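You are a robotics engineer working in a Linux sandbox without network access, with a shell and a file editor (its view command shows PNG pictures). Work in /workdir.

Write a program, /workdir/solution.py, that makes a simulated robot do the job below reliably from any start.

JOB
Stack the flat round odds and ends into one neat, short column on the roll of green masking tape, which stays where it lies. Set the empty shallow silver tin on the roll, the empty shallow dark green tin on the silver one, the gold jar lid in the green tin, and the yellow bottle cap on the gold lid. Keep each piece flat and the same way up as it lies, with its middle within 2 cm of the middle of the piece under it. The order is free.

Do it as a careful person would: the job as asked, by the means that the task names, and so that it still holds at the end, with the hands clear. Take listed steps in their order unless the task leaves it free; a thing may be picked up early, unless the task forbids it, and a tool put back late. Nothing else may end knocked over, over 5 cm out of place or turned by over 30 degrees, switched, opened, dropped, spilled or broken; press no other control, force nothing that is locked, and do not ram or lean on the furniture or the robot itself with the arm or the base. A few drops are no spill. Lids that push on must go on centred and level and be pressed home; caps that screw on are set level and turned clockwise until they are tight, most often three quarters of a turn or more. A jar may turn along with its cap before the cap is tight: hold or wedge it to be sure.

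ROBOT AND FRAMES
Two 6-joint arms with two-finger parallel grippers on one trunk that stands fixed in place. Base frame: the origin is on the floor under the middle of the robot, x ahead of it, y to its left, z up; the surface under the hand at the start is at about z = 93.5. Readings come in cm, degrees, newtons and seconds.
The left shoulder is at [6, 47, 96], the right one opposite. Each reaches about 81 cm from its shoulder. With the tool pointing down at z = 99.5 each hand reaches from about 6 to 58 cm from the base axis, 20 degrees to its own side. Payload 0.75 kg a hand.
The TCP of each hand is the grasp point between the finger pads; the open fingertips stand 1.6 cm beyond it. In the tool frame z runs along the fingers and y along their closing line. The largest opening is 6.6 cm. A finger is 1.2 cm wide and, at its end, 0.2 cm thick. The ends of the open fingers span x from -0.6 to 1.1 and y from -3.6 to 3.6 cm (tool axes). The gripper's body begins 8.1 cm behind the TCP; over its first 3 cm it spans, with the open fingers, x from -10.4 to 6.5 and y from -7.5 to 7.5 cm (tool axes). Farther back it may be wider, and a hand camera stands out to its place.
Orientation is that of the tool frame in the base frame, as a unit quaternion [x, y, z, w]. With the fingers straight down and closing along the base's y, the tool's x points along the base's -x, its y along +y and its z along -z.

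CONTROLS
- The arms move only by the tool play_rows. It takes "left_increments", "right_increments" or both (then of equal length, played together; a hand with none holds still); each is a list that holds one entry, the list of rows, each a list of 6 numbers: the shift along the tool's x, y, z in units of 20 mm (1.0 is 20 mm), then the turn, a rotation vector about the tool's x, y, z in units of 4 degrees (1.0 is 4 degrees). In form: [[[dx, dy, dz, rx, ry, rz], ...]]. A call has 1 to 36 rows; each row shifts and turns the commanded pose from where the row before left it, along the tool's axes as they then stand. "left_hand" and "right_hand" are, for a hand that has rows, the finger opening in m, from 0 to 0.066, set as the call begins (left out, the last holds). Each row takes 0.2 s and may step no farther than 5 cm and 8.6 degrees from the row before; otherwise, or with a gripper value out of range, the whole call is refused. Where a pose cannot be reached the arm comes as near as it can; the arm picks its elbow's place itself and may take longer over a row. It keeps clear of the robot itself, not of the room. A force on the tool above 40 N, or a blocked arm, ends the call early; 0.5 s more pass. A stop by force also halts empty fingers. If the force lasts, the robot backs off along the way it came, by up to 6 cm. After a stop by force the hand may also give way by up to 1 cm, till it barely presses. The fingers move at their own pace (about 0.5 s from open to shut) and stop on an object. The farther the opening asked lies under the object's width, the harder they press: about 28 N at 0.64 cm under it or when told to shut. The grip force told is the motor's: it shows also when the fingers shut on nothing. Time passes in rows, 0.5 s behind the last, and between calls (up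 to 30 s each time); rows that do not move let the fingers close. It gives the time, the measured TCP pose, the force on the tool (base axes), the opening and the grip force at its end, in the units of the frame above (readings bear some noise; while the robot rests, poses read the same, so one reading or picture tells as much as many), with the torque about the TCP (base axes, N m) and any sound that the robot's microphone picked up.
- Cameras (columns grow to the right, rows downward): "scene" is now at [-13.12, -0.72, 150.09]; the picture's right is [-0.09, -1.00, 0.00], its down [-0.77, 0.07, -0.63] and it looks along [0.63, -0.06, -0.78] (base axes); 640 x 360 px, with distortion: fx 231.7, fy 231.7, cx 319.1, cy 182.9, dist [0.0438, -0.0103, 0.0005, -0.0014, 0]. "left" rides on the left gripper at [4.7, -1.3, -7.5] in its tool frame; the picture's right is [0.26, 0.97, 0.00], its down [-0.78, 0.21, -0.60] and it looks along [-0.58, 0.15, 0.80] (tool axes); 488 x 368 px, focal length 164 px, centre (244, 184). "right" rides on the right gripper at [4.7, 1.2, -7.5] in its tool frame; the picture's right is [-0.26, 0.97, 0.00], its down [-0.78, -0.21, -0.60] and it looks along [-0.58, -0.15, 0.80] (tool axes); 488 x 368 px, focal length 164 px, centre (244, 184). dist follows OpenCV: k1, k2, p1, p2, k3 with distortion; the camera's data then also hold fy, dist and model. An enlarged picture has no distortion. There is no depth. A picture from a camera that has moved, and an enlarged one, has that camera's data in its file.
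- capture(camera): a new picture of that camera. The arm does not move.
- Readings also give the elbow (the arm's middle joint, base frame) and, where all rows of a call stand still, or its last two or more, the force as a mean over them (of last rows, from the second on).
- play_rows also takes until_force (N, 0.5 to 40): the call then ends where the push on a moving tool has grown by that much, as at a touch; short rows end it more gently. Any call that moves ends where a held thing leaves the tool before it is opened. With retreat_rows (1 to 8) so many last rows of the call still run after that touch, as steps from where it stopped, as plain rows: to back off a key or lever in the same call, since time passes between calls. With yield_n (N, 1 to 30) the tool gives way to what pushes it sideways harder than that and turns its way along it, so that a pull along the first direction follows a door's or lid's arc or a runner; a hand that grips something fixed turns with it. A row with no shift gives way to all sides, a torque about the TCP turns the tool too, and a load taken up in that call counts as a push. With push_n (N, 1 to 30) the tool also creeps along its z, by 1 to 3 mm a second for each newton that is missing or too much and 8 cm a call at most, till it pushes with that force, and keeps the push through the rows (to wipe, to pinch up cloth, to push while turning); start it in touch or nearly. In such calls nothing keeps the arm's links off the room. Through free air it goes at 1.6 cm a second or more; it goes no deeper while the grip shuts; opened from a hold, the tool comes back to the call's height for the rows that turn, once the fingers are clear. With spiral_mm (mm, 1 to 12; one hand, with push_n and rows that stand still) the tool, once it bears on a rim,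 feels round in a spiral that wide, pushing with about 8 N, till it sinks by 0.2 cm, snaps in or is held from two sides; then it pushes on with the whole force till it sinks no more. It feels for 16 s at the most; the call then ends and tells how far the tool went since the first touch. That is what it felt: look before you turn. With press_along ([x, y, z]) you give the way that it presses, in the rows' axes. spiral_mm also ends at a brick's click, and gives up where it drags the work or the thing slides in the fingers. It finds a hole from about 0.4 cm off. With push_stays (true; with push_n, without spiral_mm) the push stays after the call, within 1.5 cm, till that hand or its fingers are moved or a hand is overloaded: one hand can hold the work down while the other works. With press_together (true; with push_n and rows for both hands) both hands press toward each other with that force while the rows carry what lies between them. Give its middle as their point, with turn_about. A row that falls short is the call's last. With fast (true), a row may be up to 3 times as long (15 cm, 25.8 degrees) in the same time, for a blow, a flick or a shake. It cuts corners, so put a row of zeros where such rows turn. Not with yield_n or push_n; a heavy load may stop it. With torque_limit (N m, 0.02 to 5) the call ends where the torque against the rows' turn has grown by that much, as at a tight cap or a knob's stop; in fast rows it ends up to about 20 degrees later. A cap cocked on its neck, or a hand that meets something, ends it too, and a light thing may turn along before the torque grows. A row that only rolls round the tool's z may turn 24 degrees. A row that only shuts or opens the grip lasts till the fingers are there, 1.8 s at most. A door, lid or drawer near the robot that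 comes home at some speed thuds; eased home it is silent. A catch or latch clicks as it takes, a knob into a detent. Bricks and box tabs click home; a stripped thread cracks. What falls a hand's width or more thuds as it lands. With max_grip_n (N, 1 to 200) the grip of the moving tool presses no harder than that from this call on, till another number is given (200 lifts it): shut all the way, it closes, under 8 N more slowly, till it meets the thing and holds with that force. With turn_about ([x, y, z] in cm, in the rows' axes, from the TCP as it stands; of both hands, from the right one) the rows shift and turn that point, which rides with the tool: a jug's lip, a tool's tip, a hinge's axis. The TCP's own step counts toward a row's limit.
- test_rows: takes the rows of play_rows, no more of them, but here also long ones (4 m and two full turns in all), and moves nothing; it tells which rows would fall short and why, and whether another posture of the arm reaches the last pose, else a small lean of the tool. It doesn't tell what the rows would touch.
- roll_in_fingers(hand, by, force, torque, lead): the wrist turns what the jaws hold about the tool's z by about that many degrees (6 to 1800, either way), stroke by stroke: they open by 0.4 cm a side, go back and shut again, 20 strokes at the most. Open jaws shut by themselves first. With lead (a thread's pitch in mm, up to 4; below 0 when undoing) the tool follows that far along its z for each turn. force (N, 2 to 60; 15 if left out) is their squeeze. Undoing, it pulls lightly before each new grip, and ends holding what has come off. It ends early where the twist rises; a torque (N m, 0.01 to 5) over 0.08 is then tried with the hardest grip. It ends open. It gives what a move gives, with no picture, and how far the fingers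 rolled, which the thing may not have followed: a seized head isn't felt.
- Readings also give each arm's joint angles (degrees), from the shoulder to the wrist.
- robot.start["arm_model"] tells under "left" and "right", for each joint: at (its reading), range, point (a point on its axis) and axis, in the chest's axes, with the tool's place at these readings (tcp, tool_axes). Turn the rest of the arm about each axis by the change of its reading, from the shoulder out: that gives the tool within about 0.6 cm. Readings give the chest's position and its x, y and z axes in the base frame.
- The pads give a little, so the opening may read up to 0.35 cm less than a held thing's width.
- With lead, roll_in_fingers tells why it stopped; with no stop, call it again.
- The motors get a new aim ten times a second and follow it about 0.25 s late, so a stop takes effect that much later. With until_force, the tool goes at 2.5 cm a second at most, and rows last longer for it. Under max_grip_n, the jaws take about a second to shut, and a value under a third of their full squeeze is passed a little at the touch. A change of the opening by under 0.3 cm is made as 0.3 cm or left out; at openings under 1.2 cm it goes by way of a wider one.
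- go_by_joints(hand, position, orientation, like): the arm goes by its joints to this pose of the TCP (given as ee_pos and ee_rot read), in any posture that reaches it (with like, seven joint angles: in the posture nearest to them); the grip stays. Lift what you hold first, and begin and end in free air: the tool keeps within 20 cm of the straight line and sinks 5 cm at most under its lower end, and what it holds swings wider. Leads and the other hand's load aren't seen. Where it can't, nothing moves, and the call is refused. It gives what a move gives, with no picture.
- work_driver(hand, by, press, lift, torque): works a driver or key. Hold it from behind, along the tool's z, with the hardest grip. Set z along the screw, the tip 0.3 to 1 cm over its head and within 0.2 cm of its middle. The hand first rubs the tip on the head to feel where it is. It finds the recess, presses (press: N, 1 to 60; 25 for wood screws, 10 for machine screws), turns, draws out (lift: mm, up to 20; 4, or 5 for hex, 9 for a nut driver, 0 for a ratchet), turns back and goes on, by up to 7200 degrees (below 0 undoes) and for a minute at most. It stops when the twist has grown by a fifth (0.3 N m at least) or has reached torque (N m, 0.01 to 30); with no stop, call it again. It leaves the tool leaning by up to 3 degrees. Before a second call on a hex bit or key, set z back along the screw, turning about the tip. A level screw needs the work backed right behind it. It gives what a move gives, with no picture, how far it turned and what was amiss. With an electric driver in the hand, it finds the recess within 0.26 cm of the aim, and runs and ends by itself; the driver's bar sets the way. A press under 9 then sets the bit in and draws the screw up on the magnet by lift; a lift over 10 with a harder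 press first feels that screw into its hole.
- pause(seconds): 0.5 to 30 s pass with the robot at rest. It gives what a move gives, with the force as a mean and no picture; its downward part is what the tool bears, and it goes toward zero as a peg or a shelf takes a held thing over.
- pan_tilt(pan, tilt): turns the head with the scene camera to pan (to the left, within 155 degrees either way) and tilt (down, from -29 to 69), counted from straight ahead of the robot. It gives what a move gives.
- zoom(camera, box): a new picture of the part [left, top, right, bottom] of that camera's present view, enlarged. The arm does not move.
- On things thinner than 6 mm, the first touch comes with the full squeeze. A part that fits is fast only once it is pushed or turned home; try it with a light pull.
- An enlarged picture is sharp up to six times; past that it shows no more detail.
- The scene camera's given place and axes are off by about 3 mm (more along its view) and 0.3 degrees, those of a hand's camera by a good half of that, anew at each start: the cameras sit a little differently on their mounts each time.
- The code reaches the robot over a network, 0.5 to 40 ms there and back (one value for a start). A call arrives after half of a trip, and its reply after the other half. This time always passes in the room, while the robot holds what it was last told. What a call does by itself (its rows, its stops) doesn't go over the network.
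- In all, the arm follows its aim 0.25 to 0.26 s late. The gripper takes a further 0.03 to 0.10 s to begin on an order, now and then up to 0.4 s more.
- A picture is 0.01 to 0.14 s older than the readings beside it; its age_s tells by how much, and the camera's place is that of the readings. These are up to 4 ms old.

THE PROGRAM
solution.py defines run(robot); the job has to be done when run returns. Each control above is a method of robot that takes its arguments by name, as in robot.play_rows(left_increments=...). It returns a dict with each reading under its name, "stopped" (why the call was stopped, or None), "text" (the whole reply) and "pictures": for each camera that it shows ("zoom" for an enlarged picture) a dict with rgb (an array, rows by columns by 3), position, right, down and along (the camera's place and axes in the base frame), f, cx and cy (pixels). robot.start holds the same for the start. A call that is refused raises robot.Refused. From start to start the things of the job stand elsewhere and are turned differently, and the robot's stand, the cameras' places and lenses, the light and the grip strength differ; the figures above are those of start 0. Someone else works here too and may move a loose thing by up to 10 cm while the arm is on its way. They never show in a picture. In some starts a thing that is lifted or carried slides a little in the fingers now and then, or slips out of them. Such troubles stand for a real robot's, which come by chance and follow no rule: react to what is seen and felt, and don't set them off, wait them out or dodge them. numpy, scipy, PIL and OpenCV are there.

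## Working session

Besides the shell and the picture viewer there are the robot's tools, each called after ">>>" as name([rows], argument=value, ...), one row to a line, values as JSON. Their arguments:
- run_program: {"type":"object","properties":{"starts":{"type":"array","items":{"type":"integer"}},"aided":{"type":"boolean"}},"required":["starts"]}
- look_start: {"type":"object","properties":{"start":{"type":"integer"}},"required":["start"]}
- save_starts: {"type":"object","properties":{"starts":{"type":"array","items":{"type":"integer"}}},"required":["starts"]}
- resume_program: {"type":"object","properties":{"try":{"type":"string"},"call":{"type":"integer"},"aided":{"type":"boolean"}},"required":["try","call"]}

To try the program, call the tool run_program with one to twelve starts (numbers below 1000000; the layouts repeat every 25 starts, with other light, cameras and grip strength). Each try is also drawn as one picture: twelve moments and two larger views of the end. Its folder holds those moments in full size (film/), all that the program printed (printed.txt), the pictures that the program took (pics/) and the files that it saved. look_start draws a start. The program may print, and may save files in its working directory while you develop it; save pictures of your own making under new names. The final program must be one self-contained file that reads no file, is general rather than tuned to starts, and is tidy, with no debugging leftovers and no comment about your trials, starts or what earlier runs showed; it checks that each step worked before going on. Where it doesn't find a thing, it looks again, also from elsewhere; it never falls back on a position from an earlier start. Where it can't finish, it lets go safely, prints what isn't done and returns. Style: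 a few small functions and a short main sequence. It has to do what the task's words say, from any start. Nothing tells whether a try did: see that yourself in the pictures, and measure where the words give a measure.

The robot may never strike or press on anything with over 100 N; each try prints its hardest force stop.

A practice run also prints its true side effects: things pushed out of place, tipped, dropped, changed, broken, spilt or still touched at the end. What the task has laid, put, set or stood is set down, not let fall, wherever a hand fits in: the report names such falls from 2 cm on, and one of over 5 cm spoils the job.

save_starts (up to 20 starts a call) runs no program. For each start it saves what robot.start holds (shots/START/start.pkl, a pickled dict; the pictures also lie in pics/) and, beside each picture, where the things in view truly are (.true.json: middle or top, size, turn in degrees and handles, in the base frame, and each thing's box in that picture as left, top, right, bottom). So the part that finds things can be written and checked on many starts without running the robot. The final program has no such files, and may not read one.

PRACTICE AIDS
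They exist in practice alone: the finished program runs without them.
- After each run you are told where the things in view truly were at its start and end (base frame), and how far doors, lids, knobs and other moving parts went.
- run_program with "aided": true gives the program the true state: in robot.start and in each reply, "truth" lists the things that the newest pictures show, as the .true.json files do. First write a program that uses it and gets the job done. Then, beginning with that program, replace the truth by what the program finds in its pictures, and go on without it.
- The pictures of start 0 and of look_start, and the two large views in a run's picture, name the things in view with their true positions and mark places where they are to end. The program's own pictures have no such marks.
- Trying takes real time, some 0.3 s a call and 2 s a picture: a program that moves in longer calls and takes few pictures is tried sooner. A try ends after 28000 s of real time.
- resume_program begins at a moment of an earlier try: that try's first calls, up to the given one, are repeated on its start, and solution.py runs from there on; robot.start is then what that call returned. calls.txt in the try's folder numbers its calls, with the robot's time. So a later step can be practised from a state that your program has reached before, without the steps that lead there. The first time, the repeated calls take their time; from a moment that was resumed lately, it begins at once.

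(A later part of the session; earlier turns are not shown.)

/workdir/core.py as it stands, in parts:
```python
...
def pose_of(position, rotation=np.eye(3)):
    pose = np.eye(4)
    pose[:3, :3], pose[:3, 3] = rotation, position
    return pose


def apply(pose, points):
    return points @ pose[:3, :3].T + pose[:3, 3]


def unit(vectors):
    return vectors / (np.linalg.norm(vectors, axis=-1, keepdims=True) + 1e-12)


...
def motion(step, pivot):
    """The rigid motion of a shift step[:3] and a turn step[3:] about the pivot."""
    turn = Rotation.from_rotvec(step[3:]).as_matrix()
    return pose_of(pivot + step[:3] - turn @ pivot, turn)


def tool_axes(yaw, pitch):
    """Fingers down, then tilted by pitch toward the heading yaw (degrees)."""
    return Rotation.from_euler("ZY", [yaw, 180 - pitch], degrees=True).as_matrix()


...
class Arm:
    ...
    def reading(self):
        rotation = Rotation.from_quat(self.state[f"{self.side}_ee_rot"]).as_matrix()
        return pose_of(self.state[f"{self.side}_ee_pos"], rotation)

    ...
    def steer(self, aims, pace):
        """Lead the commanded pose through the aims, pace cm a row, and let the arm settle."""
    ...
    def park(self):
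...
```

```bash
cd /workdir && awk '/PLAN jar lid/{f=1} f' runs/007_start4/dev.txt | cut -c1-300 | head -42
```

```text
PLAN jar lid left cost 5 take [33.    8.   95.79] [-55.3  25. ] put [ 42.08   0.37 100.69] [-52.27  25.  ] goal [42.23  0.17 98.4 ]
  fingers#93 [6.6] -> 6.6 0.0 moved [-0.44  0.08  0.13]
  look#95 E [-0.44 -0.48  0.45] [-3.03 -1.02  5.45] m [ 4.73 -1.19 -7.79] 0.86 {'tape': 0.79, 'silver': 0.52, 'green': 0.72, 'lid': 0.77} 
    nudge#96 [-0.16 -0.21 -1.21] -> err [ 0.03 -0.   -0.04] [-0.03 -0.12  0.04] lag [ 0.06  0.17 -0.11] F [0.5, 0.0, 6.3]
  look#97 E [-0.45 -0.49  0.47] [-2.83 -0.96  5.55] m [ 4.73 -1.19 -7.79] 0.86 {'tape': 0.78, 'silver': 0.49, 'green': 0.71, 'lid': 0.79} 
    nudge#98 [-0.04  0.02 -1.35] -> err [-0.03 -0.03  0.02] [-0.07  0.04 -0.14] lag [ 0.02  0.14 -0.09] F [0.0, 0.5, 6.5]
  look#99 E [-0.45 -0.5   0.45] [-2.72 -0.81  5.67] m [ 4.73 -1.19 -7.78] 0.86 {'tape': 0.75, 'silver': 0.48, 'green': 0.67, 'lid': 0.76} 
    nudge#100 [ 0.04  0.04 -1.44] -> err [-0.02 -0.06 -0.  ] [ 0.06  0.26 -0.31] lag [ 0.    0.09 -0.09] F [0.0, -1.1, 7.2]
  look#101 E [-0.44 -0.56  0.45] [-2.7  -0.87  5.86] m [ 4.73 -1.19 -7.78] 0.86 {'tape': 0.76, 'silver': 0.45, 'green': 0.6, 'lid': 0.74} 
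    nudge#102 [ 0.08  0.09 -0.39] -> err [-0.05 -0.03  0.01] [-0.19 -0.17 -0.08] lag [-0.05  0.06 -0.09] F [1.1, -0.3, 5.7]
  fingers#103 [ 0 15] -> 5.71 13.0 moved [ 0.06  0.07 -0.14]
  look#105 E [-0.46 -0.49  0.43] [-2.86 -0.91  5.59] m [ 4.73 -1.19 -7.78] 0.86 {'tape': 0.75, 'silver': 0.51, 'green': 0.69, 'lid': 0.72} HELD [33.    8.11 95.03] tilt 2.1 inhand [0.69 0.03 2.03] [-0.42  0.01 -0.91] w 5.71 true ([32.9, 8.2, 95.7], 2)
  look#107 E [-0.4  -0.51  0.45] [-3.12 -1.33  4.3 ] m [ 4.73 -1.19 -7.78] 0.86 {'tape': 0.75, 'silver': 0.43, 'green': 0.61, 'cap': 0.7, 'lid': 0.75} HELD [ 41.89   0.13 102.24] tilt 1.7 inhand [ 0.76 -0.01  1.95] [-0.43  0.   -0.9 ] w 5.71 true ([41.9, 0.2, 102.9], 1)
    nudge#108 [ 0.3   0.08 -0.75] -> err [ 0.17 -0.12 -1.49] [1.15 1.1  0.34] lag [ 0.01 -0.24 -2.24] F [13.6, -17.9, 7.0]
    nudge#109 [-0.17  0.12  0.  ] -> err [ 0.07  0.   -0.78] [0.42 0.27 0.21] lag [ 0.08 -0.23 -3.03] F [18.6, -21.7, 5.8]
  look#110 E [-0.37 -0.5   0.48] [-2.83 -1.44  4.81] m [ 4.73 -1.19 -7.78] 0.86 {'tape': 0.67, 'silver': 0.3, 'green': 0.59, 'cap': 0.67, 'lid': 0.77} HELD [42.4   0.1  99.14] tilt 2.5 inhand [0.66 0.02 2.05] [-0.39  0.01 -0.92] w 5.71 true ([42.2, 0.2, 99.9], 0)
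    nudge#111 [-0.12 -0.01  0.  ] -> err [-0.06  0.35  1.77] [-1.21 -1.16 -0.01] lag [ 0.02  0.11 -1.25] F [-12.3, 16.3, -7.9]
    nudge#112 [ 0.06 -0.35 -0.3 ] -> err [-0.01  0.03  0.5 ] [-0.31 -0.28  0.03] lag [ 0.01  0.14 -0.74] F [-15.4, 21.7, -9.7]
    nudge#113 [ 0.01 -0.03 -0.5 ] -> err [ 0.03 -0.08  0.46] [-0.36 -0.39  0.04] lag [ 0.04  0.06 -0.28] F [1.5, -0.7, 6.2]
  look#114 E [-0.39 -0.46  0.42] [-3.13 -1.43  4.36] m [ 4.73 -1.19 -7.78] 0.86 {'tape': 0.73, 'silver': 0.43, 'green': 0.54, 'cap': 0.69, 'lid': 0.74} HELD [ 42.23   0.21 101.16] tilt 2.1 inhand [0.75 0.01 1.97] [-0.43  0.02 -0.9 ] w 5.71 true ([42.2, 0.2, 101.8], 2)
    nudge#115 [-0.06  0.02 -2.37] -> err [ 0.13 -0.12 -0.37] [0.1  0.42 0.14] lag [ 0.18 -0.06 -0.66] F [12.9, -15.8, 13.5]
    nudge#116 [-0.13  0.12  0.  ] -> err [ 0.12 -0.07 -0.  ] [-0.38 -0.28  0.22] lag [ 0.29 -0.13 -0.67] F [15.2, -18.1, 13.7]
    nudge#117 [-0.12  0.07  0.  ] -> err [-0.01  0.12  0.01] [-0.   -0.06  0.17] lag [ 0.28 -0.01 -0.66] F [3.3, -2.4, 3.1]
  look#118 E [-0.51 -0.57  0.49] [-2.64 -1.75  5.51] m [ 4.73 -1.19 -7.78] 0.86 {'tape': 0.68, 'silver': 0.32, 'green': 0.56, 'cap': 0.65, 'lid': 0.83} HELD [42.27  0.04 98.44] tilt 1.2 inhand [ 0.68 -0.    1.98] [-0.42  0.02 -0.91] w 5.68 true ([42.1, 0.3, 99.1], 1)
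  fingers#119 [6.28] -> 6.11 0.0 moved [-0.08  0.06 -0.04]
survey#127 stacked 3 done 2 tape [42.06 -0.12 93.5 ] t0 0.76 silver [42.03 -0.13 96.  ] t0 0.84 green [39.73 -0.05 98.  ] t1 0.55 cap [33.13 -8.17 93.5 ] t0 0.78
   truth {'silver': ([41.7, 0.1, 97.0], 0), 'tape': ([41.9, 0.1, 94.7], 0), 'green': ([29.9, 47.3, 116.0], 26), 'lid': ([31.0, 47.1, 115.7], 26), 'cap': ([33.0, -8.0, 94.1], 0)}
PLAN green tin right cost 5 take [ 36.17   2.22 100.63] [54.3  24.72] put [ 38.49   2.28 100.54] [52.45 25.  ] goal [42.03 -0.13 98.  ]
  fingers#128 [3.] -> 2.97 0.1 moved [-0.52 -0.16  0.09]
  look#130 E [ 0.66  1.52 -1.99] [ 0.15 -2.17 -4.31] m [ 4.61  1.24 -7.58] 0.84 {'tape': 0.2, 'silver': 0.42, 'green': 0.6} 
    nudge#131 [ 1.57  0.52 -2.06] -> err [-0.41 -0.04  0.01] [-0.01  0.14  0.16] lag [-0.11 -0.23 -0.79] F [-9.0, -13.5, -3.1]
    nudge#132 [ 0.41  0.04 -0.01] -> err [-0.11  0.14 -0.  ] [ 0.18 -0.02  0.16] lag [-0.21 -0.08 -0.79] F [-15.6, -22.0, -10.2]
    nudge#133 [ 0.11 -0.14  0.  ] -> err [ 0.06  0.01 -0.03] [-0.11  0.12 -0.01] lag [-0.16 -0.08 -0.83] F [-15.4, -22.4, -9.0]
  look#134 E [ 0.59  1.62 -2.18] [-0.   -2.02 -4.69] m [ 4.61  1.24 -7.58] 0.84 {'tape': 0.18, 'green': 0.6} 
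    nudge#135 [ 0.   -0.06 -1.57] -> err [ 0.14  0.15 -0.37] [-0.41  0.15  0.12] lag [-0.01  0.05 -1.19] F [6.6, 11.1, 6.5]
    nudge#136 [-0.14 -0.15  0.  ] -> err [ 0.13  0.02 -0.83] [-0.77  0.28 -0.31] lag [ 0.11  0.05 -2.03] F [11.4, 15.8, 6.0]
    nudge#137 [-0.13 -0.02  0.  ] -> err [-0.03  0.03 -0.99] [-0.44  0.53  0.03] lag [ 0.07  0.1  -3.03] F [16.0, 25.2, 4.2]
  look#138 E [ 0.55  1.81 -2.17] [ 0.6  -1.29 -5.36] m [ 4.61  1.24 -7.59] 0.84 {'tape': 0.11, 'green': 0.68} 
    nudge#139 [ 0.15 -0.18  0.  ] -> err [-0.12  0.04  0.03] [-0.23 -0.1   0.12] lag [-0.03  0.17 -2.99] F [13.9, 23.1, 3.3]
    nudge#140 [ 0.12 -0.04  0.  ] -> err [-0.07 -0.    0.03] [-0.23 -0.1   0.12] lag [-0.1   0.17 -2.96] F [9.8, 17.2, 0.9]
  look#141 E [ 0.54  1.84 -2.17] [ 0.31 -1.08 -5.69] m [ 4.61  1.24 -7.58] 0.85 {'tape': 0.12, 'green': 0.68} 
  fingers#142 [  0 200] -> 0.33 33.0 moved [ 0.09 -0.02  0.04]
```

```bash
cd /workdir && awk '/PLAN jar lid/{f=1} f' runs/007_start6/dev.txt | cut -c1-300 | head -40; grep -E "^PLAN|^survey" runs/007_start6/dev.txt | head -5 | cut -c1-250
```

```text
PLAN jar lid left cost 23 take [42.52  9.1  95.74] [-56.19  40.  ] put [ 52.     1.33 100.64] [-44.81  40.  ] goal [52.42  0.92 98.4 ]
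  fingers#82 [6.6] -> 6.57 0.1 moved [-0.48  0.16  0.14]
  look#84 E [ 0.62 -0.1  -0.18] [-1.45  1.05  3.83] m [ 4.7  -1.14 -7.55] 0.81 {'tape': 0.73, 'silver': 0.34, 'green': 0.58, 'lid': 0.7} 
    nudge#85 [ 0.26  0.08 -1.17] -> err [ 0.02  0.01 -0.02] [ 0.3   0.13 -0.07] lag [-0.06  0.03 -0.25] F [1.8, -1.1, 6.2]
  look#86 E [ 0.62 -0.11 -0.23] [-0.98  1.29  3.69] m [ 4.7  -1.14 -7.55] 0.81 {'tape': 0.72, 'silver': 0.36, 'green': 0.55, 'lid': 0.72} 
    nudge#87 [ 0.   -0.03 -1.42] -> err [0.04 0.12 0.  ] [-0.34 -0.07  0.33] lag [-0.03  0.16 -0.24] F [2.4, -0.8, 6.3]
    nudge#88 [-0.04 -0.12 -0.  ] -> err [-0.03  0.07 -0.25] [ 0.04 -0.16 -0.01] lag [-0.06  0.22 -0.48] F [-7.7, 7.1, 0.2]
  look#89 E [ 0.63 -0.18 -0.24] [-0.93  1.37  3.99] m [ 4.7  -1.14 -7.55] 0.81 {'tape': 0.64, 'silver': 0.42, 'green': 0.6, 'lid': 0.66} 
    nudge#90 [ 0.09 -0.04 -1.16] -> err [-0.03 -0.2   0.3 ] [ 0.06  0.3  -0.36] lag [-0.09  0.02 -0.19] F [0.5, -1.5, 6.2]
    nudge#91 [ 0.03  0.2  -0.3 ] -> err [ 0.05 -0.08 -0.1 ] [ 0.05 -0.28  0.04] lag [-0.04 -0.06 -0.28] F [1.9, -1.5, 5.9]
  look#92 E [ 0.65 -0.19 -0.21] [-0.79  1.43  4.08] m [ 4.7  -1.14 -7.55] 0.81 {'tape': 0.56, 'silver': 0.44, 'green': 0.62, 'lid': 0.63} 
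    nudge#93 [-0.05  0.09 -0.26] -> err [-0.14  0.04 -0.07] [ 0.12  0.22 -0.03] lag [-0.17 -0.02 -0.36] F [1.8, -1.0, 6.0]
    nudge#94 [ 0.14 -0.04  0.  ] -> err [-0.12  0.04 -0.16] [0.25 0.33 0.13] lag [-0.29  0.02 -0.52] F [-5.0, 3.7, 3.1]
    nudge#95 [ 0.12 -0.04  0.  ] -> err [ 0.04 -0.03  0.11] [-0.26 -0.04 -0.13] lag [-0.26 -0.02 -0.4 ] F [-1.0, -0.4, 5.0]
  fingers#96 [ 0 15] -> 5.68 14.7 moved [ 0.09  0.01 -0.03]
  look#98 E [ 0.55 -0.13 -0.21] [-0.6   1.57  3.61] m [ 4.7  -1.14 -7.55] 0.81 {'tape': 0.58, 'silver': 0.46, 'green': 0.6, 'lid': 0.65} HELD [42.68  8.99 94.61] tilt 2.1 inhand [0.95 0.03 1.89] [-0.62  0.02 -0.79] w 5.68 true ([42.9, 8.4, 95.3], 3)
  look#100 E [ 0.49  0.04 -0.14] [-0.41 -0.2   6.06] m [ 4.7  -1.14 -7.55] 0.81 {'tape': 0.75, 'silver': 0.43, 'green': 0.6, 'cap': 0.04, 'lid': 0.61} HELD [ 52.4    1.43 102.25] tilt 4.0 inhand [1.11 0.05 1.64] [-0.65 -0.02 -0.76] w 5.68 true ([52.7, 0.6, 102.9], 3)
    nudge#101 [ 0.05 -0.4  -0.76] -> err [ 0.04 -0.34 -0.65] [0.25 0.23 0.23] lag [ 0.01 -0.1  -1.48] F [10.0, -9.1, 6.5]
    nudge#102 [-0.04  0.34  0.  ] -> err [-0.02 -0.21 -1.37] [ 0.86  0.83 -0.2 ] lag [-0.01 -0.31 -2.86] F [17.4, -18.5, 5.4]
    nudge#103 [0.02 0.21 0.  ] -> err [ 0.07 -0.01 -0.65] [0.2  0.31 0.04] lag [ 0.06 -0.31 -3.5 ] F [20.8, -20.9, 3.8]
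  look#104 E [ 0.53  0.03 -0.12] [-0.17  0.1   5.6 ] m [ 4.7  -1.14 -7.55] 0.81 {'tape': 0.75, 'silver': 0.42, 'green': 0.49, 'cap': 0.03, 'lid': 0.65} HELD [52.49  0.77 98.82] tilt 3.0 inhand [ 1.  -0.   1.7] [-0.62  0.01 -0.78] w 5.68 true ([52.8, 0.1, 99.5], 2)
  look#105 E [ 0.52  0.02 -0.11] [-0.11  0.27  5.68] m [ 4.7  -1.14 -7.55] 0.81 {'tape': 0.74, 'silver': 0.44, 'green': 0.46, 'cap': 0.05, 'lid': 0.66} HELD [52.58  0.72 98.78] tilt 3.1 inhand [0.95 0.03 1.79] [-0.61  0.01 -0.79] w 5.68 true ([52.8, 0.1, 99.5], 2)
    nudge#106 [-0.17  0.09  0.  ] -> err [0.01 0.27 1.12] [-0.68 -0.52  0.03] lag [ 0.07 -0.05 -2.39] F [-8.2, 8.9, -7.5]
    nudge#107 [-0.01 -0.27 -1.09] -> err [-0.05  0.2   1.26] [-0.52 -0.81  0.03] lag [ 0.01  0.14 -1.13] F [-15.8, 16.7, -7.3]
    nudge#108 [ 0.05 -0.2  -1.26] -> err [ 0.03 -0.01  0.32] [-0.22 -0.3   0.02] lag [ 0.04  0.13 -0.82] F [-6.7, 8.3, -0.6]
  look#109 E [ 0.51 -0.01 -0.13] [-1.2  -0.04  5.82] m [ 4.7  -1.14 -7.55] 0.81 {'tape': 0.7, 'silver': 0.39, 'green': 0.42, 'cap': 0.03, 'lid': 0.63} HELD [52.47  0.89 99.06] tilt 1.3 inhand [1.   0.04 1.86] [-0.63  0.01 -0.78] w 5.68 true ([52.7, 0.3, 99.8], 2)
    nudge#110 [-0.03  0.07 -0.71] -> err [ 0.01 -0.32  0.16] [-0.49 -0.13  0.16] lag [ 0.04 -0.19 -0.65] F [13.2, -14.7, 11.3]
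    nudge#111 [-0.01  0.32 -0.16] -> err [-0.02 -0.26  0.17] [-0.56 -0.32 -0.24] lag [ 0.02 -0.45 -0.49] F [16.7, -17.4, 12.2]
    nudge#112 [ 0.02  0.26 -0.17] -> err [-0.04 -0.22  0.16] [-0.56 -0.32 -0.24] lag [-0.02 -0.66 -0.33] F [14.1, -16.7, 11.3]
  fingers#113 [6.28] -> 5.84 0.1 moved [-0.05  0.14  0.04]
survey#121 stacked 4 done 4 tape [51.91  0.64 93.5 ] t0 0.74 silver [52.26  0.79 96.  ] t0 0.53 green [51.96  1.41 98.  ] t0 0.62 lid [52.27  1.05 98.4 ] t2 0.74 cap [42.85 -7.42 93.5 ] t0 0.74
   truth {'silver': ([52.5, 0.2, 97.0], 0), 'tape': ([52.0, 0.0, 94.7], 0), 'green': ([52.0, 0.8, 99.0], 0), 'lid': ([52.3, 0.4, 99.1], 0), 'cap': ([43.0, -8.0, 94.1], 0)}
PLAN bottle cap left cost 25 take [42.45 -7.   95.59] [-45.91  40.  ] put [ 51.86   1.46 101.99] [-44.82  40.  ] goal [52.27  1.05 99.9 ]
  fingers#122 [5.5] -> 5.48 0.1 moved [-0.18  0.07 -0.08]
  look#124 E [ 0.65  0.08 -0.3 ] [-0.27 -1.68  4.52] m [ 4.72 -1.15 -7.59] 0.83 {'tape': 0.84, 'silver': 0.54, 'cap': 0.68} 
    nudge#125 [ 0.1  -0.21  0.  ] -> err [ 0.07  0.11 -0.51] [-0.11  0.29  0.02] lag [ 0.05  0.11 -3.6 ] F [16.0, -23.7, 0.5]
    nudge#126 [-0.07 -0.11  0.  ] -> err [-0.02 -0.01  0.1 ] [-0.09  0.12 -0.21] lag [ 0.03  0.09 -3.5 ] F [4.8, -5.8, -6.3]
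  look#127 E [ 0.63  0.02 -0.3 ] [-0.28 -1.59  4.68] m [ 4.72 -1.15 -7.6 ] 0.84 {'tape': 0.84, 'silver': 0.54, 'green': 0.01, 'cap': 0.7} 
  look#128 E [ 0.61  0.02 -0.28] [-0.37 -1.64  4.66] m [ 4.72 -1.15 -7.6 ] 0.84 {'tape': 0.86, 'silver': 0.6, 'cap': 0.68} 
    nudge#129 [ 0.04  0.09 -0.58] -> err [-0.02 -0.08  0.39] [ 0.12 -0.38 -0.18] lag [ 0.01  0.01 -3.1 ] F [13.5, -20.8, 1.6]
survey#7 stacked 1 done 1 tape [51.95  0.62 93.5 ] t0 0.75 silver [47.77 22.28 93.5 ] t0 0.66 green [ 47.75 -25.81  93.5 ] t0 0.72 lid [42.82  8.61 93.5 ] t0 0.76 cap [42.86 -7.41 93.5 ] t0 0.74
PLAN silver tin left cost 16 take [45.18 18.85 96.02] [-30.63  35.  ] put [48.17 -1.42 98.52] [-55.28  35.  ] goal [51.95  0.62 96.  ]
survey#37 stacked 2 done 2 tape [51.92  0.62 93.5 ] t0 0.76 silver [52.42  0.79 96.  ] t1 0.63 green [ 47.76 -25.81  93.5 ] t0 0.70 lid [42.83  8.62 93.5 ] t0 0.76 cap [42.87 -7.41 93.5 ] t0 0.74
PLAN green tin right cost 23 take [ 45.31 -22.27  95.99] [26.93 40.  ] put [ 48.56   2.71 100.49] [55.86 40.  ] goal [52.42  0.79 98.  ]
survey#81 stacked 3 done 3 tape [51.92  0.62 93.5 ] t0 0.76 silver [52.33  0.83 96.  ] t0 0.58 green [52.42  0.92 98.  ] t1 0.69 lid [42.84  8.61 93.5 ] t0 0.77 cap [42.86 -7.41 93.5 ] t0 0.74
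```

```bash
cd /workdir && python3 - <<'EOF'
import pickle, numpy as np
np.set_printoptions(precision=3, suppress=True, linewidth=200)
s = pickle.load(open('shots/0/start.pkl','rb'))
m = s['arm_model']['left']
for k, v in m.items(): print(k, v)
print(s['left_joint angles'], s['left_ee_pos'], s['left_ee_rot'], s['chest position'])
R = [r for r in pickle.load(open('runs/007_start6/rec.pkl','rb')) if r['kind']=='look']
for r in R[::4]: print(r['n'], r['state'][r['side']+'_joint angles'], r['state'][r['side']+'_ee_pos'], r['state'][r['side']+'_ee_rot'])
EOF
```

```text
at [49.65, 4.39, 0.0, 74.55, 0.02, 101.62, 49.53]
range [[-175.0, 175.0], [-104.0, 70.0], [0.0, 0.0], [2.0, 178.0], [-175.0, 175.0], [-105.0, 126.0], [-175.0, 175.0]]
point [[6.0, 47.0, -4.8], [6.0, 47.0, 0.0], [6.0, 47.0, 0.0], [11.33, 40.73, 29.46], [24.04, 25.77, 33.29], [30.39, 18.29, 35.21], [30.32, 18.36, 24.74]]
axis [[0.0, 0.0, -1.0], [0.7621, 0.6474, 0.0], [0.0, 0.0, 0.0], [0.7621, 0.6474, 0.0], [-0.6354, 0.748, -0.1919], [0.7622, 0.6474, -0.0004], [0.0066, -0.0072, 1.0]]
slides [False, False, False, False, False, False, False]
tcp [30.27, 18.43, 15.24]
tool_axes [[-1.0, 0.0014, 0.0059], [0.0014, 1.0, 0.0072], [-0.0058, 0.0072, -1.0]]
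[49.7, 4.4, 0.0, 74.5, 0.0, 101.6, 49.5] [30.27, 18.45, 111.23] [0.001, 1.0, 0.003, -0.003] [-0.0, 0.01, 96.0]
10 [37.3, 4.1, 0.0, 102.3, -6.0, 39.5, 10.1] [45.1, 18.91, 100.52] [0.251, 0.921, -0.078, 0.286]
21 [36.8, 7.7, 0.0, 103.4, -3.9, 36.7, 12.0] [45.34, 18.54, 97.2] [0.226, 0.933, -0.09, 0.263]
28 [46.3, 39.8, 0.0, 50.5, 10.5, 55.6, -8.6] [48.7, -2.05, 98.76] [0.415, 0.858, -0.176, 0.247]
51 [29.7, 0.1, 0.0, 117.6, 3.9, 20.5, 5.9] [45.69, -23.86, 97.2] [-0.167, 0.919, 0.131, 0.333]
65 [44.7, 35.0, 0.0, 56.4, 14.7, 47.7, -12.1] [49.68, 1.57, 101.87] [-0.4, 0.84, 0.211, 0.3]
89 [42.3, 13.0, 0.0, 99.3, 20.9, 29.0, -25.5] [42.94, 8.75, 97.52] [0.417, 0.838, -0.182, 0.303]
104 [44.3, 37.2, 0.0, 52.8, 2.2, 50.0, 5.0] [52.67, 0.73, 101.01] [0.309, 0.887, -0.159, 0.303]
127 [58.0, 39.8, 0.0, 55.6, -9.5, 47.3, 20.4] [42.89, -7.53, 96.72] [0.336, 0.883, -0.144, 0.295]
136 [45.3, 40.7, 0.0, 43.2, -1.1, 60.3, 4.5] [52.36, 0.57, 101.82] [0.333, 0.891, -0.121, 0.283]
182 [49.4, 42.0, 0.0, 37.8, 1.3, 68.0, 5.6] [47.78, -2.34, 102.76] [0.356, 0.892, -0.139, 0.241]
210 [50.4, 38.3, 0.0, 43.7, -0.9, 63.4, 7.4] [47.27, -2.33, 103.61] [0.351, 0.888, -0.137, 0.265]
```

```bash
cd /workdir && cat > probe_tail.py <<'EOF'

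def fk(model, chest, q):
    T = np.eye(4); J = []
    for at, p, a, x in zip(model['at'], model['point'], model['axis'], q):
        if not any(a): continue
        p, a = np.array(p) + chest, unit(np.array(a))
        J.append((apply(T, p), T[:3, :3] @ a))
        T = T @ motion(np.r_[0, 0, 0, a * np.radians(x - at)], p)
    P = T @ pose_of(np.array(model['tcp']) + chest, Rotation.from_matrix(np.array(model['tool_axes']).T).as_matrix())
    return P, np.column_stack([np.r_[np.cross(a, P[:3, 3] - p), a] for p, a in J])

def run(robot):
    np.set_printoptions(precision=2, suppress=True, linewidth=200)
    L = open('dev.txt', 'w')
    arms = [Arm(robot, s) for s in ('left', 'right')]
    for a in arms: a.park()
    arm = arms[0]; model = robot.start['arm_model']['left']; chest = np.array(robot.start['chest position'])
    idx = [0, 1, 3, 4, 5, 6]
    def ik(P, q):
        q = np.array(q, float)
        for _ in range(10):
            Q, J = fk(model, chest, q)
            e = np.r_[P[:3, 3] - Q[:3, 3], Rotation.from_matrix(P[:3, :3] @ Q[:3, :3].T).as_rotvec()]
            q[idx] += np.degrees(np.linalg.solve(J, e))
        return q
    def log(tag):
        q = np.array(arm.state['left_joint angles']); qr = ik(arm.reading(), q); qc = ik(arm.aim, q)
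        print(tag, 'q', qr[idx], 'lag', (qc - qr)[idx], 'dq', (qr - q)[idx], 'cart', arm.reading()[:3, 3] - arm.aim[:3, 3], file=L, flush=True)
        return qc
    for pos, yaw, pitch in (((46, 5, 110), -45, 40), ((35, 22, 107), -40, 10)):
        arm.steer([pose_of(pos, tool_axes(yaw, pitch))], 2.0)
        qc = log('start')
        arm.state = robot.pause(seconds=3); log('pause')
        for j, step in ((1, 1.0), (3, -1.0), (5, 1.0), (0, 0.4)):
            for d in [1] * 3 + [-1] * 5 + [1] * 5 + [-1] * 3:
                qc[j] += d * step
                arm.steer([fk(model, chest, qc)[0]], 0.5); log(f'j{j} {d:+d}')
            arm.state = robot.pause(seconds=3); log('pause')
EOF
cat core.py probe_tail.py > solution.py
```

```text
(no output)
```

>>> run_program(starts=[6], aided=true)

```text
start 6: the program ran to its end; ended at 233 s after 142 calls; force stops 0; side effects: none; picture: runs/008_start6/film.png
truly, at the start (base frame, cm): tin of key leads middle [47.8, 21.6, 94.5], turned -49.0 degrees; masking tape middle [52.0, 0.0, 94.7], turned -90.0 degrees; green tin middle [48.1, -26.5, 94.5], turned -47.0 degrees; lid middle [43.0, 8.0, 94.2], turned -90.0 degrees; lid middle [43.0, -8.0, 94.1], turned -90.0 degrees; polishing rag middle [46.2, 54.5, 93.8], its own corners [[35.1, 63.2, 93.8], [37.8, 43.5, 94.1], [57.3, 46.1, 93.9], [55.0, 65.4, 93.8]], 100% lying open; loose bare key middle [60.5, -17.3, 97.3], turned -90.0 degrees; loose bare key middle [63.8, -17.3, 97.3], turned -90.0 degrees; key cradle middle [63.8, -18.5, 95.1], turned -90.0 degrees; sanding block middle [65.0, 48.0, 95.0], turned -10.0 degrees; loose bare key middle [67.1, -17.3, 97.3], turned -90.0 degrees; safety goggles middle [75.6, 91.0, 99.7], turned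 -70.0 degrees
truly, at the end (base frame, cm): tin of key leads middle [47.8, 21.6, 94.5], turned -49.0 degrees; masking tape middle [52.0, 0.0, 94.7], turned -90.0 degrees; green tin middle [48.1, -26.5, 94.5], turned -47.0 degrees; lid middle [43.0, 8.0, 94.2], turned -90.0 degrees; lid middle [43.0, -8.0, 94.1], turned -90.0 degrees; mixing cup middle [67.0, 11.0, 97.8], turned -90.0 degrees; polishing rag middle [46.2, 54.5, 93.8], its own corners [[35.1, 63.2, 93.8], [37.8, 43.5, 94.1], [57.3, 46.1, 93.9], [55.0, 65.4, 93.8]], 100% lying open; kitchen scale middle [72.0, 28.0, 94.4], turned -90.0 degrees; sanding block middle [65.0, 48.0, 95.0], turned -10.0 degrees; white keytop middle [70.0, -50.0, 95.6], turned -90.0 degrees; white keytop middle [70.0, -53.5, 95.6], turned -90.0 degrees; white keytop middle [70.0, -57.0, 95.6], turned -90.0 degrees
truly, parts that move: glue pot switch turns from -14 (shut) to 14 (open) degrees: -14 at the start, -14 to -14 on the way, -14 at the end
```

```bash
cd /workdir && sed 's/dq.*cart/cart/' runs/008_start6/dev.txt | tr -s ' ' | head -70
```

```text
start q [46.73 19.09 66.61 -1.47 55.66 2.6 ] lag [ 0.08 -0.36 -0.67 0.06 -0.26 -0.46] cart [-0.02 0.17 -0.92]
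pause q [46.82 19.09 66.63 -1.65 55.44 2.74] lag [-0.01 -0.37 -0.68 0.24 -0.05 -0.6 ] cart [-0.01 0.1 -0.89]
j1 +1 q [46.8 19.9 66.5 -1.44 55.4 2.23] lag [ 0.01 -0.17 -0.55 0.03 -0.01 -0.09] cart [-0.05 0.08 -0.59]
j1 +1 q [46.8 20.91 66.5 -1.38 55.31 2.08] lag [ 0.02 -0.18 -0.56 -0.04 0.09 0.06] cart [-0.05 0.06 -0.58]
j1 +1 q [46.79 22.04 66.31 -1.43 55.45 2.13] lag [ 0.02 -0.32 -0.37 0.02 -0.05 0.01] cart [-0.02 0.06 -0.61]
j1 -1 q [46.77 22.06 66.27 -1.36 55.57 2.08] lag [ 0.05 -1.34 -0.32 -0.06 -0.18 0.06] cart [ 0.11 -0.07 -1.64]
j1 -1 q [46.8 21.92 66.01 -1.59 55.9 2.29] lag [ 0.01 -2.2 -0.07 0.18 -0.5 -0.14] cart [ 0.25 -0.17 -2.4 ]
j1 -1 q [46.73 21.29 66.29 -1.48 55.45 2.1 ] lag [ 0.08 -2.57 -0.35 0.06 -0.06 0.05] cart [ 0.39 -0.27 -2.88]
j1 -1 q [46.7 20.28 66.27 -1.23 55.49 2. ] lag [ 0.12 -2.55 -0.33 -0.18 -0.09 0.14] cart [ 0.39 -0.32 -2.85]
j1 -1 q [46.73 19.17 66.32 -1.39 55.35 2.1 ] lag [ 0.08 -2.45 -0.38 -0.02 0.05 0.04] cart [ 0.44 -0.35 -2.74]
j1 +1 q [46.76 19.1 66.49 -1.47 55.17 2.16] lag [ 0.06 -1.37 -0.55 0.06 0.23 -0.01] cart [ 0.24 -0.15 -1.74]
j1 +1 q [46.8 19.18 66.36 -1.46 55.35 2.24] lag [ 0.02 -0.46 -0.42 0.05 0.05 -0.1 ] cart [ 0.04 0. -0.76]
j1 +1 q [46.83 19.82 66.6 -1.56 55.15 2.25] lag [-0.02 -0.09 -0.66 0.15 0.25 -0.11] cart [-0.03 0.06 -0.53]
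j1 +1 q [46.79 21.13 66.46 -1.4 55.4 2.13] lag [ 0.02 -0.41 -0.52 -0.02 -0. 0.01] cart [-0.02 0.05 -0.8 ]
j1 +1 q [46.77 22.06 66.37 -1.41 55.38 2.1 ] lag [ 0.05 -0.33 -0.43 -0. 0.02 0.04] cart [ 0. 0.07 -0.65]
j1 -1 q [46.81 22.03 66.26 -1.56 55.56 2.19] lag [ 0. -1.3 -0.32 0.15 -0.16 -0.04] cart [ 0.12 -0.06 -1.6 ]
j1 -1 q [46.79 22.04 66.17 -1.47 55.58 2.25] lag [ 0.02 -2.32 -0.23 0.05 -0.18 -0.11] cart [ 0.28 -0.24 -2.57]
j1 -1 q [46.78 21.37 66.25 -1.63 55.46 2.19] lag [ 0.03 -2.64 -0.31 0.22 -0.06 -0.05] cart [ 0.4 -0.29 -2.93]
pause q [46.78 21.19 66.38 -1.57 55.37 2.17] lag [ 0.03 -2.46 -0.44 0.15 0.02 -0.03] cart [ 0.36 -0.27 -2.82]
j3 +1 q [46.73 21.16 65.88 -1.38 55.57 2.01] lag [ 0.08 -2.44 -0.94 -0.04 -0.18 0.13] cart [ 0.25 -0.17 -3.22]
j3 +1 q [46.75 21.07 64.63 -1.28 55.52 2.19] lag [ 0.06 -2.35 -0.68 -0.13 -0.12 -0.05] cart [ 0.29 -0.27 -2.94]
j3 +1 q [46.74 21.02 64.09 -1.34 55.06 2.16] lag [ 0.08 -2.29 -1.15 -0.08 0.33 -0.02] cart [ 0.34 -0.28 -3.14]
j3 -1 q [46.76 20.97 64.67 -1.35 55.07 2.13] lag [ 0.05 -2.25 -0.72 -0.06 0.33 0.01] cart [ 0.36 -0.33 -2.77]
j3 -1 q [46.76 20.93 65.12 -1.41 55.09 2.08] lag [ 0.06 -2.21 -0.18 -0.01 0.31 0.06] cart [ 0.42 -0.38 -2.32]
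j3 -1 q [46.81 20.98 65.93 -1.47 55.57 2.07] lag [ 0. -2.26 0.01 0.06 -0.18 0.07] cart [ 0.33 -0.32 -2.32]
j3 -1 q [46.82 20.88 67.16 -1.53 55.29 2.14] lag [-0. -2.15 -0.22 0.12 0.11 0. ] cart [ 0.31 -0.29 -2.32]
j3 -1 q [46.82 20.93 68.46 -1.31 55.27 2.12] lag [-0.01 -2.21 -0.52 -0.1 0.12 0.02] cart [ 0.2 -0.27 -2.58]
j3 +1 q [46.78 20.83 68. -1.3 55.46 2.02] lag [ 0.04 -2.1 -1.06 -0.11 -0.06 0.12] cart [ 0.1 -0.1 -2.92]
j3 +1 q [46.78 20.78 66.76 -1.27 55.41 2.08] lag [ 0.03 -2.05 -0.82 -0.15 -0.02 0.06] cart [ 0.17 -0.19 -2.69]
j3 +1 q [46.73 20.73 65.97 -1.49 55.3 1.95] lag [ 0.08 -2.01 -1.03 0.08 0.09 0.19] cart [ 0.25 -0.12 -2.79]
j3 +1 q [46.8 20.61 65.18 -1.58 55.02 2.13] lag [ 0.01 -1.89 -1.24 0.17 0.38 0.02] cart [ 0.25 -0.18 -2.77]
j3 +1 q [46.77 20.58 64.34 -1.4 55.11 2.17] lag [ 0.04 -1.86 -1.4 -0.01 0.28 -0.02] cart [ 0.21 -0.17 -2.89]
j3 -1 q [46.72 20.61 64.36 -1.26 55.3 2.12] lag [ 0.1 -1.88 -0.42 -0.15 0.09 0.02] cart [ 0.32 -0.26 -2.22]
j3 -1 q [46.74 20.6 65.44 -1.34 55.2 2.04] lag [ 0.08 -1.88 -0.5 -0.08 0.19 0.1 ] cart [ 0.3 -0.25 -2.24]
j3 -1 q [46.76 20.65 66.01 -1.32 55.25 2.05] lag [ 0.05 -1.92 -0.07 -0.09 0.15 0.09] cart [ 0.33 -0.32 -1.97]
pause q [46.75 20.55 66.2 -1.31 55.16 2.03] lag [ 0.06 -1.82 -0.26 -0.1 0.24 0.11] cart [ 0.31 -0.28 -1.99]
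j5 +1 q [46.8 20.47 66.28 -1.61 56.05 2.14] lag [ 0.01 -1.74 -0.34 0.19 0.34 0. ] cart [ 0.32 -0.25 -1.94]
j5 +1 q [46.78 20.52 66.11 -1.54 57.49 2.15] lag [ 0.03 -1.8 -0.17 0.12 -0.09 -0. ] cart [ 0.27 -0.19 -1.95]
j5 +1 q [46.78 20.51 66.34 -1.34 58.24 2.07] lag [ 0.03 -1.78 -0.4 -0.08 0.15 0.07] cart [ 0.23 -0.24 -2.04]
j5 -1 q [46.8 20.46 66.37 -1.72 57.77 2.14] lag [ 0.02 -1.74 -0.42 0.3 -0.38 -0. ] cart [ 0.19 -0.05 -2.13]
j5 -1 q [46.83 20.43 66.43 -1.62 56.6 2.26] lag [-0.02 -1.7 -0.49 0.21 -0.21 -0.11] cart [ 0.17 -0.12 -2.12]
j5 -1 q [46.79 20.41 66.45 -1.46 55.63 2.05] lag [ 0.02 -1.68 -0.51 0.04 -0.23 0.1 ] cart [ 0.16 -0.12 -2.13]
j5 -1 q [46.85 20.4 66.44 -1.64 54.63 2.3 ] lag [-0.04 -1.67 -0.5 0.22 -0.23 -0.16] cart [ 0.16 -0.13 -2.13]
j5 -1 q [46.78 20.29 66.49 -1.41 54.08 2.08] lag [ 0.03 -1.57 -0.55 -0. -0.69 0.06] cart [ 0.07 -0.02 -2.17]
j5 +1 q [46.78 20.33 66.38 -1.35 54.26 2.06] lag [ 0.03 -1.6 -0.43 -0.06 0.14 0.08] cart [ 0.22 -0.21 -1.93]
j5 +1 q [46.78 20.3 66.64 -1.43 54.74 2.06] lag [ 0.03 -1.58 -0.7 0.02 0.66 0.08] cart [ 0.28 -0.25 -1.97]
j5 +1 q [46.82 20.26 66.67 -1.51 55.95 2.29] lag [-0.01 -1.53 -0.73 0.09 0.44 -0.15] cart [ 0.21 -0.2 -1.99]
j5 +1 q [46.79 20.31 66.77 -1.41 56.72 2.09] lag [ 0.02 -1.59 -0.83 -0.01 0.68 0.05] cart [ 0.24 -0.23 -2.06]
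j5 +1 q [46.85 20.26 66.86 -1.52 58.04 2.24] lag [-0.04 -1.54 -0.92 0.1 0.35 -0.1 ] cart [ 0.13 -0.16 -2.13]
j5 -1 q [46.81 20.19 66.91 -1.62 57.71 2.14] lag [ 0. -1.46 -0.96 0.21 -0.31 0.01] cart [ 0.04 0.05 -2.23]
j5 -1 q [46.84 20.2 66.86 -1.69 56.3 2.28] lag [-0.02 -1.47 -0.92 0.27 0.09 -0.14] cart [ 0.13 -0.06 -2.14]
j5 -1 q [46.82 20.21 66.79 -1.56 55.66 2.15] lag [-0.01 -1.48 -0.85 0.14 -0.26 -0.01] cart [ 0.07 -0.02 -2.19]
pause q [46.72 20.09 66.85 -1.28 55.49 1.93] lag [ 0.09 -1.37 -0.91 -0.13 -0.1 0.22] cart [ 0.09 -0.01 -2.08]
j0 +1 q [46.95 20.09 66.81 -1.33 55.38 2.01] lag [ 0.27 -1.36 -0.87 -0.08 0.02 0.13] cart [ 0.25 0.09 -2.02]
j0 +1 q [47.5 20.14 66.63 -1.64 55.51 2.38] lag [ 0.11 -1.42 -0.69 0.23 -0.11 -0.24] cart [ 0.22 0.02 -1.97]
j0 +1 q [47.84 20.01 66.82 -1.44 55.3 2.39] lag [ 0.17 -1.29 -0.88 0.02 0.09 -0.25] cart [ 0.21 0.04 -1.94]
j0 -1 q [47.63 20.07 66.7 -1.85 55.2 2.42] lag [-0.02 -1.35 -0.76 0.43 0.2 -0.27] cart [ 0.2 -0.07 -1.88]
j0 -1 q [47.35 20.08 66.69 -1.64 55.19 2.07] lag [-0.14 -1.36 -0.75 0.22 0.2 0.07] cart [ 0.07 -0.19 -1.88]
j0 -1 q [46.86 20.15 66.54 -1.34 55.32 2.15] lag [-0.05 -1.42 -0.6 -0.08 0.08 -0.01] cart [ 0.09 -0.2 -1.87]
j0 -1 q [46.55 20.07 66.6 -1.38 55.28 2.12] lag [-0.14 -1.35 -0.66 -0.03 0.12 0.02] cart [ 0.02 -0.24 -1.83]
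j0 -1 q [46.09 20.09 66.54 -1.3 55.35 2.02] lag [-0.08 -1.37 -0.6 -0.11 0.04 0.12] cart [ 0.05 -0.21 -1.82]
j0 +1 q [46.46 20.01 66.7 -1.8 55.14 2.53] lag [-0.04 -1.28 -0.75 0.39 0.26 -0.39] cart [ 0.18 -0.09 -1.8 ]
j0 +1 q [46.86 20.09 66.47 -1.95 55.38 2.7 ] lag [-0.05 -1.37 -0.53 0.53 0.01 -0.56] cart [ 0.21 -0.07 -1.77]
j0 +1 q [47.21 20.04 66.5 -1.9 55.38 2.54] lag [ 0. -1.32 -0.56 0.49 0.01 -0.4 ] cart [ 0.22 -0.03 -1.74]
j0 +1 q [47.57 20. 66.62 -1.76 55.04 2.55] lag [ 0.04 -1.27 -0.68 0.34 0.36 -0.41] cart [ 0.26 -0.08 -1.71]
j0 +1 q [47.95 20.01 66.55 -1.72 55.16 2.54] lag [ 0.06 -1.29 -0.6 0.31 0.24 -0.4 ] cart [ 0.26 -0.06 -1.7 ]
j0 -1 q [47.74 19.9 66.74 -1.68 55. 2.16] lag [-0.12 -1.17 -0.8 0.27 0.39 -0.01] cart [ 0.09 -0.18 -1.69]
j0 -1 q [47.32 19.94 66.37 -1.53 55.59 2.11] lag [-0.1 -1.21 -0.43 0.11 -0.19 0.03] cart [ 0.03 -0.14 -1.59]
j0 -1 q [46.99 19.96 66.3 -1.46 55.7 1.92] lag [-0.18 -1.23 -0.36 0.04 -0.31 0.22] cart [-0.04 -0.2 -1.58]
pause q [46.96 19.94 66.33 -1.49 55.59 1.91] lag [-0.15 -1.21 -0.39 0.08 -0.2 0.24] cart [-0. -0.19 -1.56]
```

```bash
cd /workdir && awk '/nudge#129/{f=1} f' runs/007_start6/dev.txt | cut -c1-250 | grep -v "^   truth" | head -16; grep -o "dq.*cart" runs/008_start6/dev.txt | tr -s ' ' | sed -n '1,8p'
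```

```text
    nudge#129 [ 0.04  0.09 -0.58] -> err [-0.02 -0.08  0.39] [ 0.12 -0.38 -0.18] lag [ 0.01  0.01 -3.1 ] F [13.5, -20.8, 1.6]
    nudge#130 [ 0.02  0.08 -0.39] -> err [-0.1   0.02 -0.38] [-0.14 -0.07  0.22] lag [-0.09  0.04 -3.48] F [13.5, -23.3, 1.1]
  look#131 E [ 0.59  0.01 -0.26] [-0.34 -1.33  4.8 ] m [ 4.72 -1.15 -7.6 ] 0.84 {'tape': 0.84, 'silver': 0.33, 'cap': 0.68} 
  fingers#132 [ 0 12] -> 3.1 10.0 moved [-0.01 -0.02  0.13]
  look#134 E [ 0.69  0.13 -0.26] [-0.85 -0.86  4.63] m [ 4.72 -1.15 -7.6 ] 0.84 {'tape': 0.83, 'silver': 0.59, 'green': 0.31, 'lid': 0.21, 'cap': 0.7} HELD [42.79 -7.03 95.53] tilt 2.0 inhand [0.89 0.   1.98] [-0.64  0.03 -0.77] w 3.1 true ([43.1, -7
  look#136 E [ 0.7   0.01 -0.27] [-3.07 -2.48  3.61] m [ 4.72 -1.15 -7.6 ] 0.84 {'tape': 0.6, 'silver': 0.37, 'green': 0.25, 'lid': 0.06, 'cap': 0.6} HELD [52.16  0.83 99.58] tilt 3.3 inhand [ 0.96 -0.04  1.85] [-0.65  0.01 -0.76] w 3.1 true ([52.6, 
    nudge#137 [0.14 0.35 0.  ] -> err [ 0.06  0.   -0.05] [-0.15  0.47  0.11] lag [ 0.15 -0.29 -3.53] F [22.4, -22.4, 5.6]
  look#138 E [ 0.82 -0.03 -0.32] [-3.14 -3.38  3.43] m [ 4.72 -1.15 -7.6 ] 0.84 {'tape': 0.5, 'silver': 0.32, 'green': 0.25, 'lid': 0.05, 'cap': 0.59} HELD [52.24  1.04 99.52] tilt 1.7 inhand [ 0.93 -0.06  1.88] [-0.64  0.02 -0.77] w 3.1 true ([52.7,
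  look#139 E [ 0.7  -0.23 -0.33] [-4.43 -2.94  4.59] m [ 4.72 -1.15 -7.6 ] 0.84 {'tape': 0.59, 'silver': 0.47, 'green': 0.22, 'lid': 0.06, 'cap': 0.62} HELD [52.18  0.92 99.61] tilt 1.1 inhand [ 0.95 -0.06  1.86] [-0.64  0.02 -0.77] w 3.1 true ([52.7
    nudge#140 [0.14 0.12 0.  ] -> err [-0.07  0.11  0.9 ] [-0.42 -0.86 -0.3 ] lag [ 0.08 -0.19 -2.63] F [-7.9, 6.2, -7.7]
    nudge#141 [ 0.07 -0.11 -0.21] -> err [-0.08  0.15  1.14] [-0.72 -0.85 -0.14] lag [-0.01 -0.03 -1.5 ] F [-15.0, 13.6, -8.2]
    nudge#142 [ 0.08 -0.15 -1.14] -> err [0.02 0.18 0.58] [-0.4  -0.37  0.27] lag [ 0.02  0.15 -0.92] F [-17.8, 16.7, -7.1]
  look#143 E [ 0.92 -0.11 -0.23] [-3.15 -3.68  3.62] m [ 4.72 -1.15 -7.6 ] 0.84 {'tape': 0.56, 'silver': 0.46, 'green': 0.23, 'lid': 0.05, 'cap': 0.64} HELD [ 52.34   1.36 100.67] tilt 3.4 inhand [0.95 0.03 1.86] [-0.63 -0.06 -0.77] w 3.1 true ([52.9
    nudge#144 [ 0.05 -0.28 -0.81] -> err [-0.16 -0.16 -0.02] [0.05 0.01 0.18] lag [-0.12 -0.01 -0.97] F [-21.2, 18.0, -7.4]
    nudge#145 [0.16 0.16 0.  ] -> err [ 0.02 -0.04 -0.01] [0.07 0.16 0.3 ] lag [-0.1  -0.05 -0.98] F [-9.6, 8.0, -2.5]
  fingers#146 [4.7] -> 4.69 0.0 moved [ 0.09  0.08 -0.  ]
dq [ 0.03 -0.01 0.01 0.03 -0.04 -0.1 ] cart
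dq [ 0.02 -0.11 0.23 -0.15 -0.16 0.04] cart
dq [ 0. -0.1 0.1 -0.04 0. 0.13] cart
dq [-0. -0.09 0.2 0.02 -0.09 -0.02] cart
dq [-0.01 -0.06 0.01 -0.03 -0.05 0.03] cart
dq [-0.03 -0.04 0.07 0.04 -0.03 -0.02] cart
dq [-0. -0.08 0.21 -0.19 -0.1 0.19] cart
dq [ 0.03 -0.11 0.19 0.02 -0.05 -0. ] cart
```

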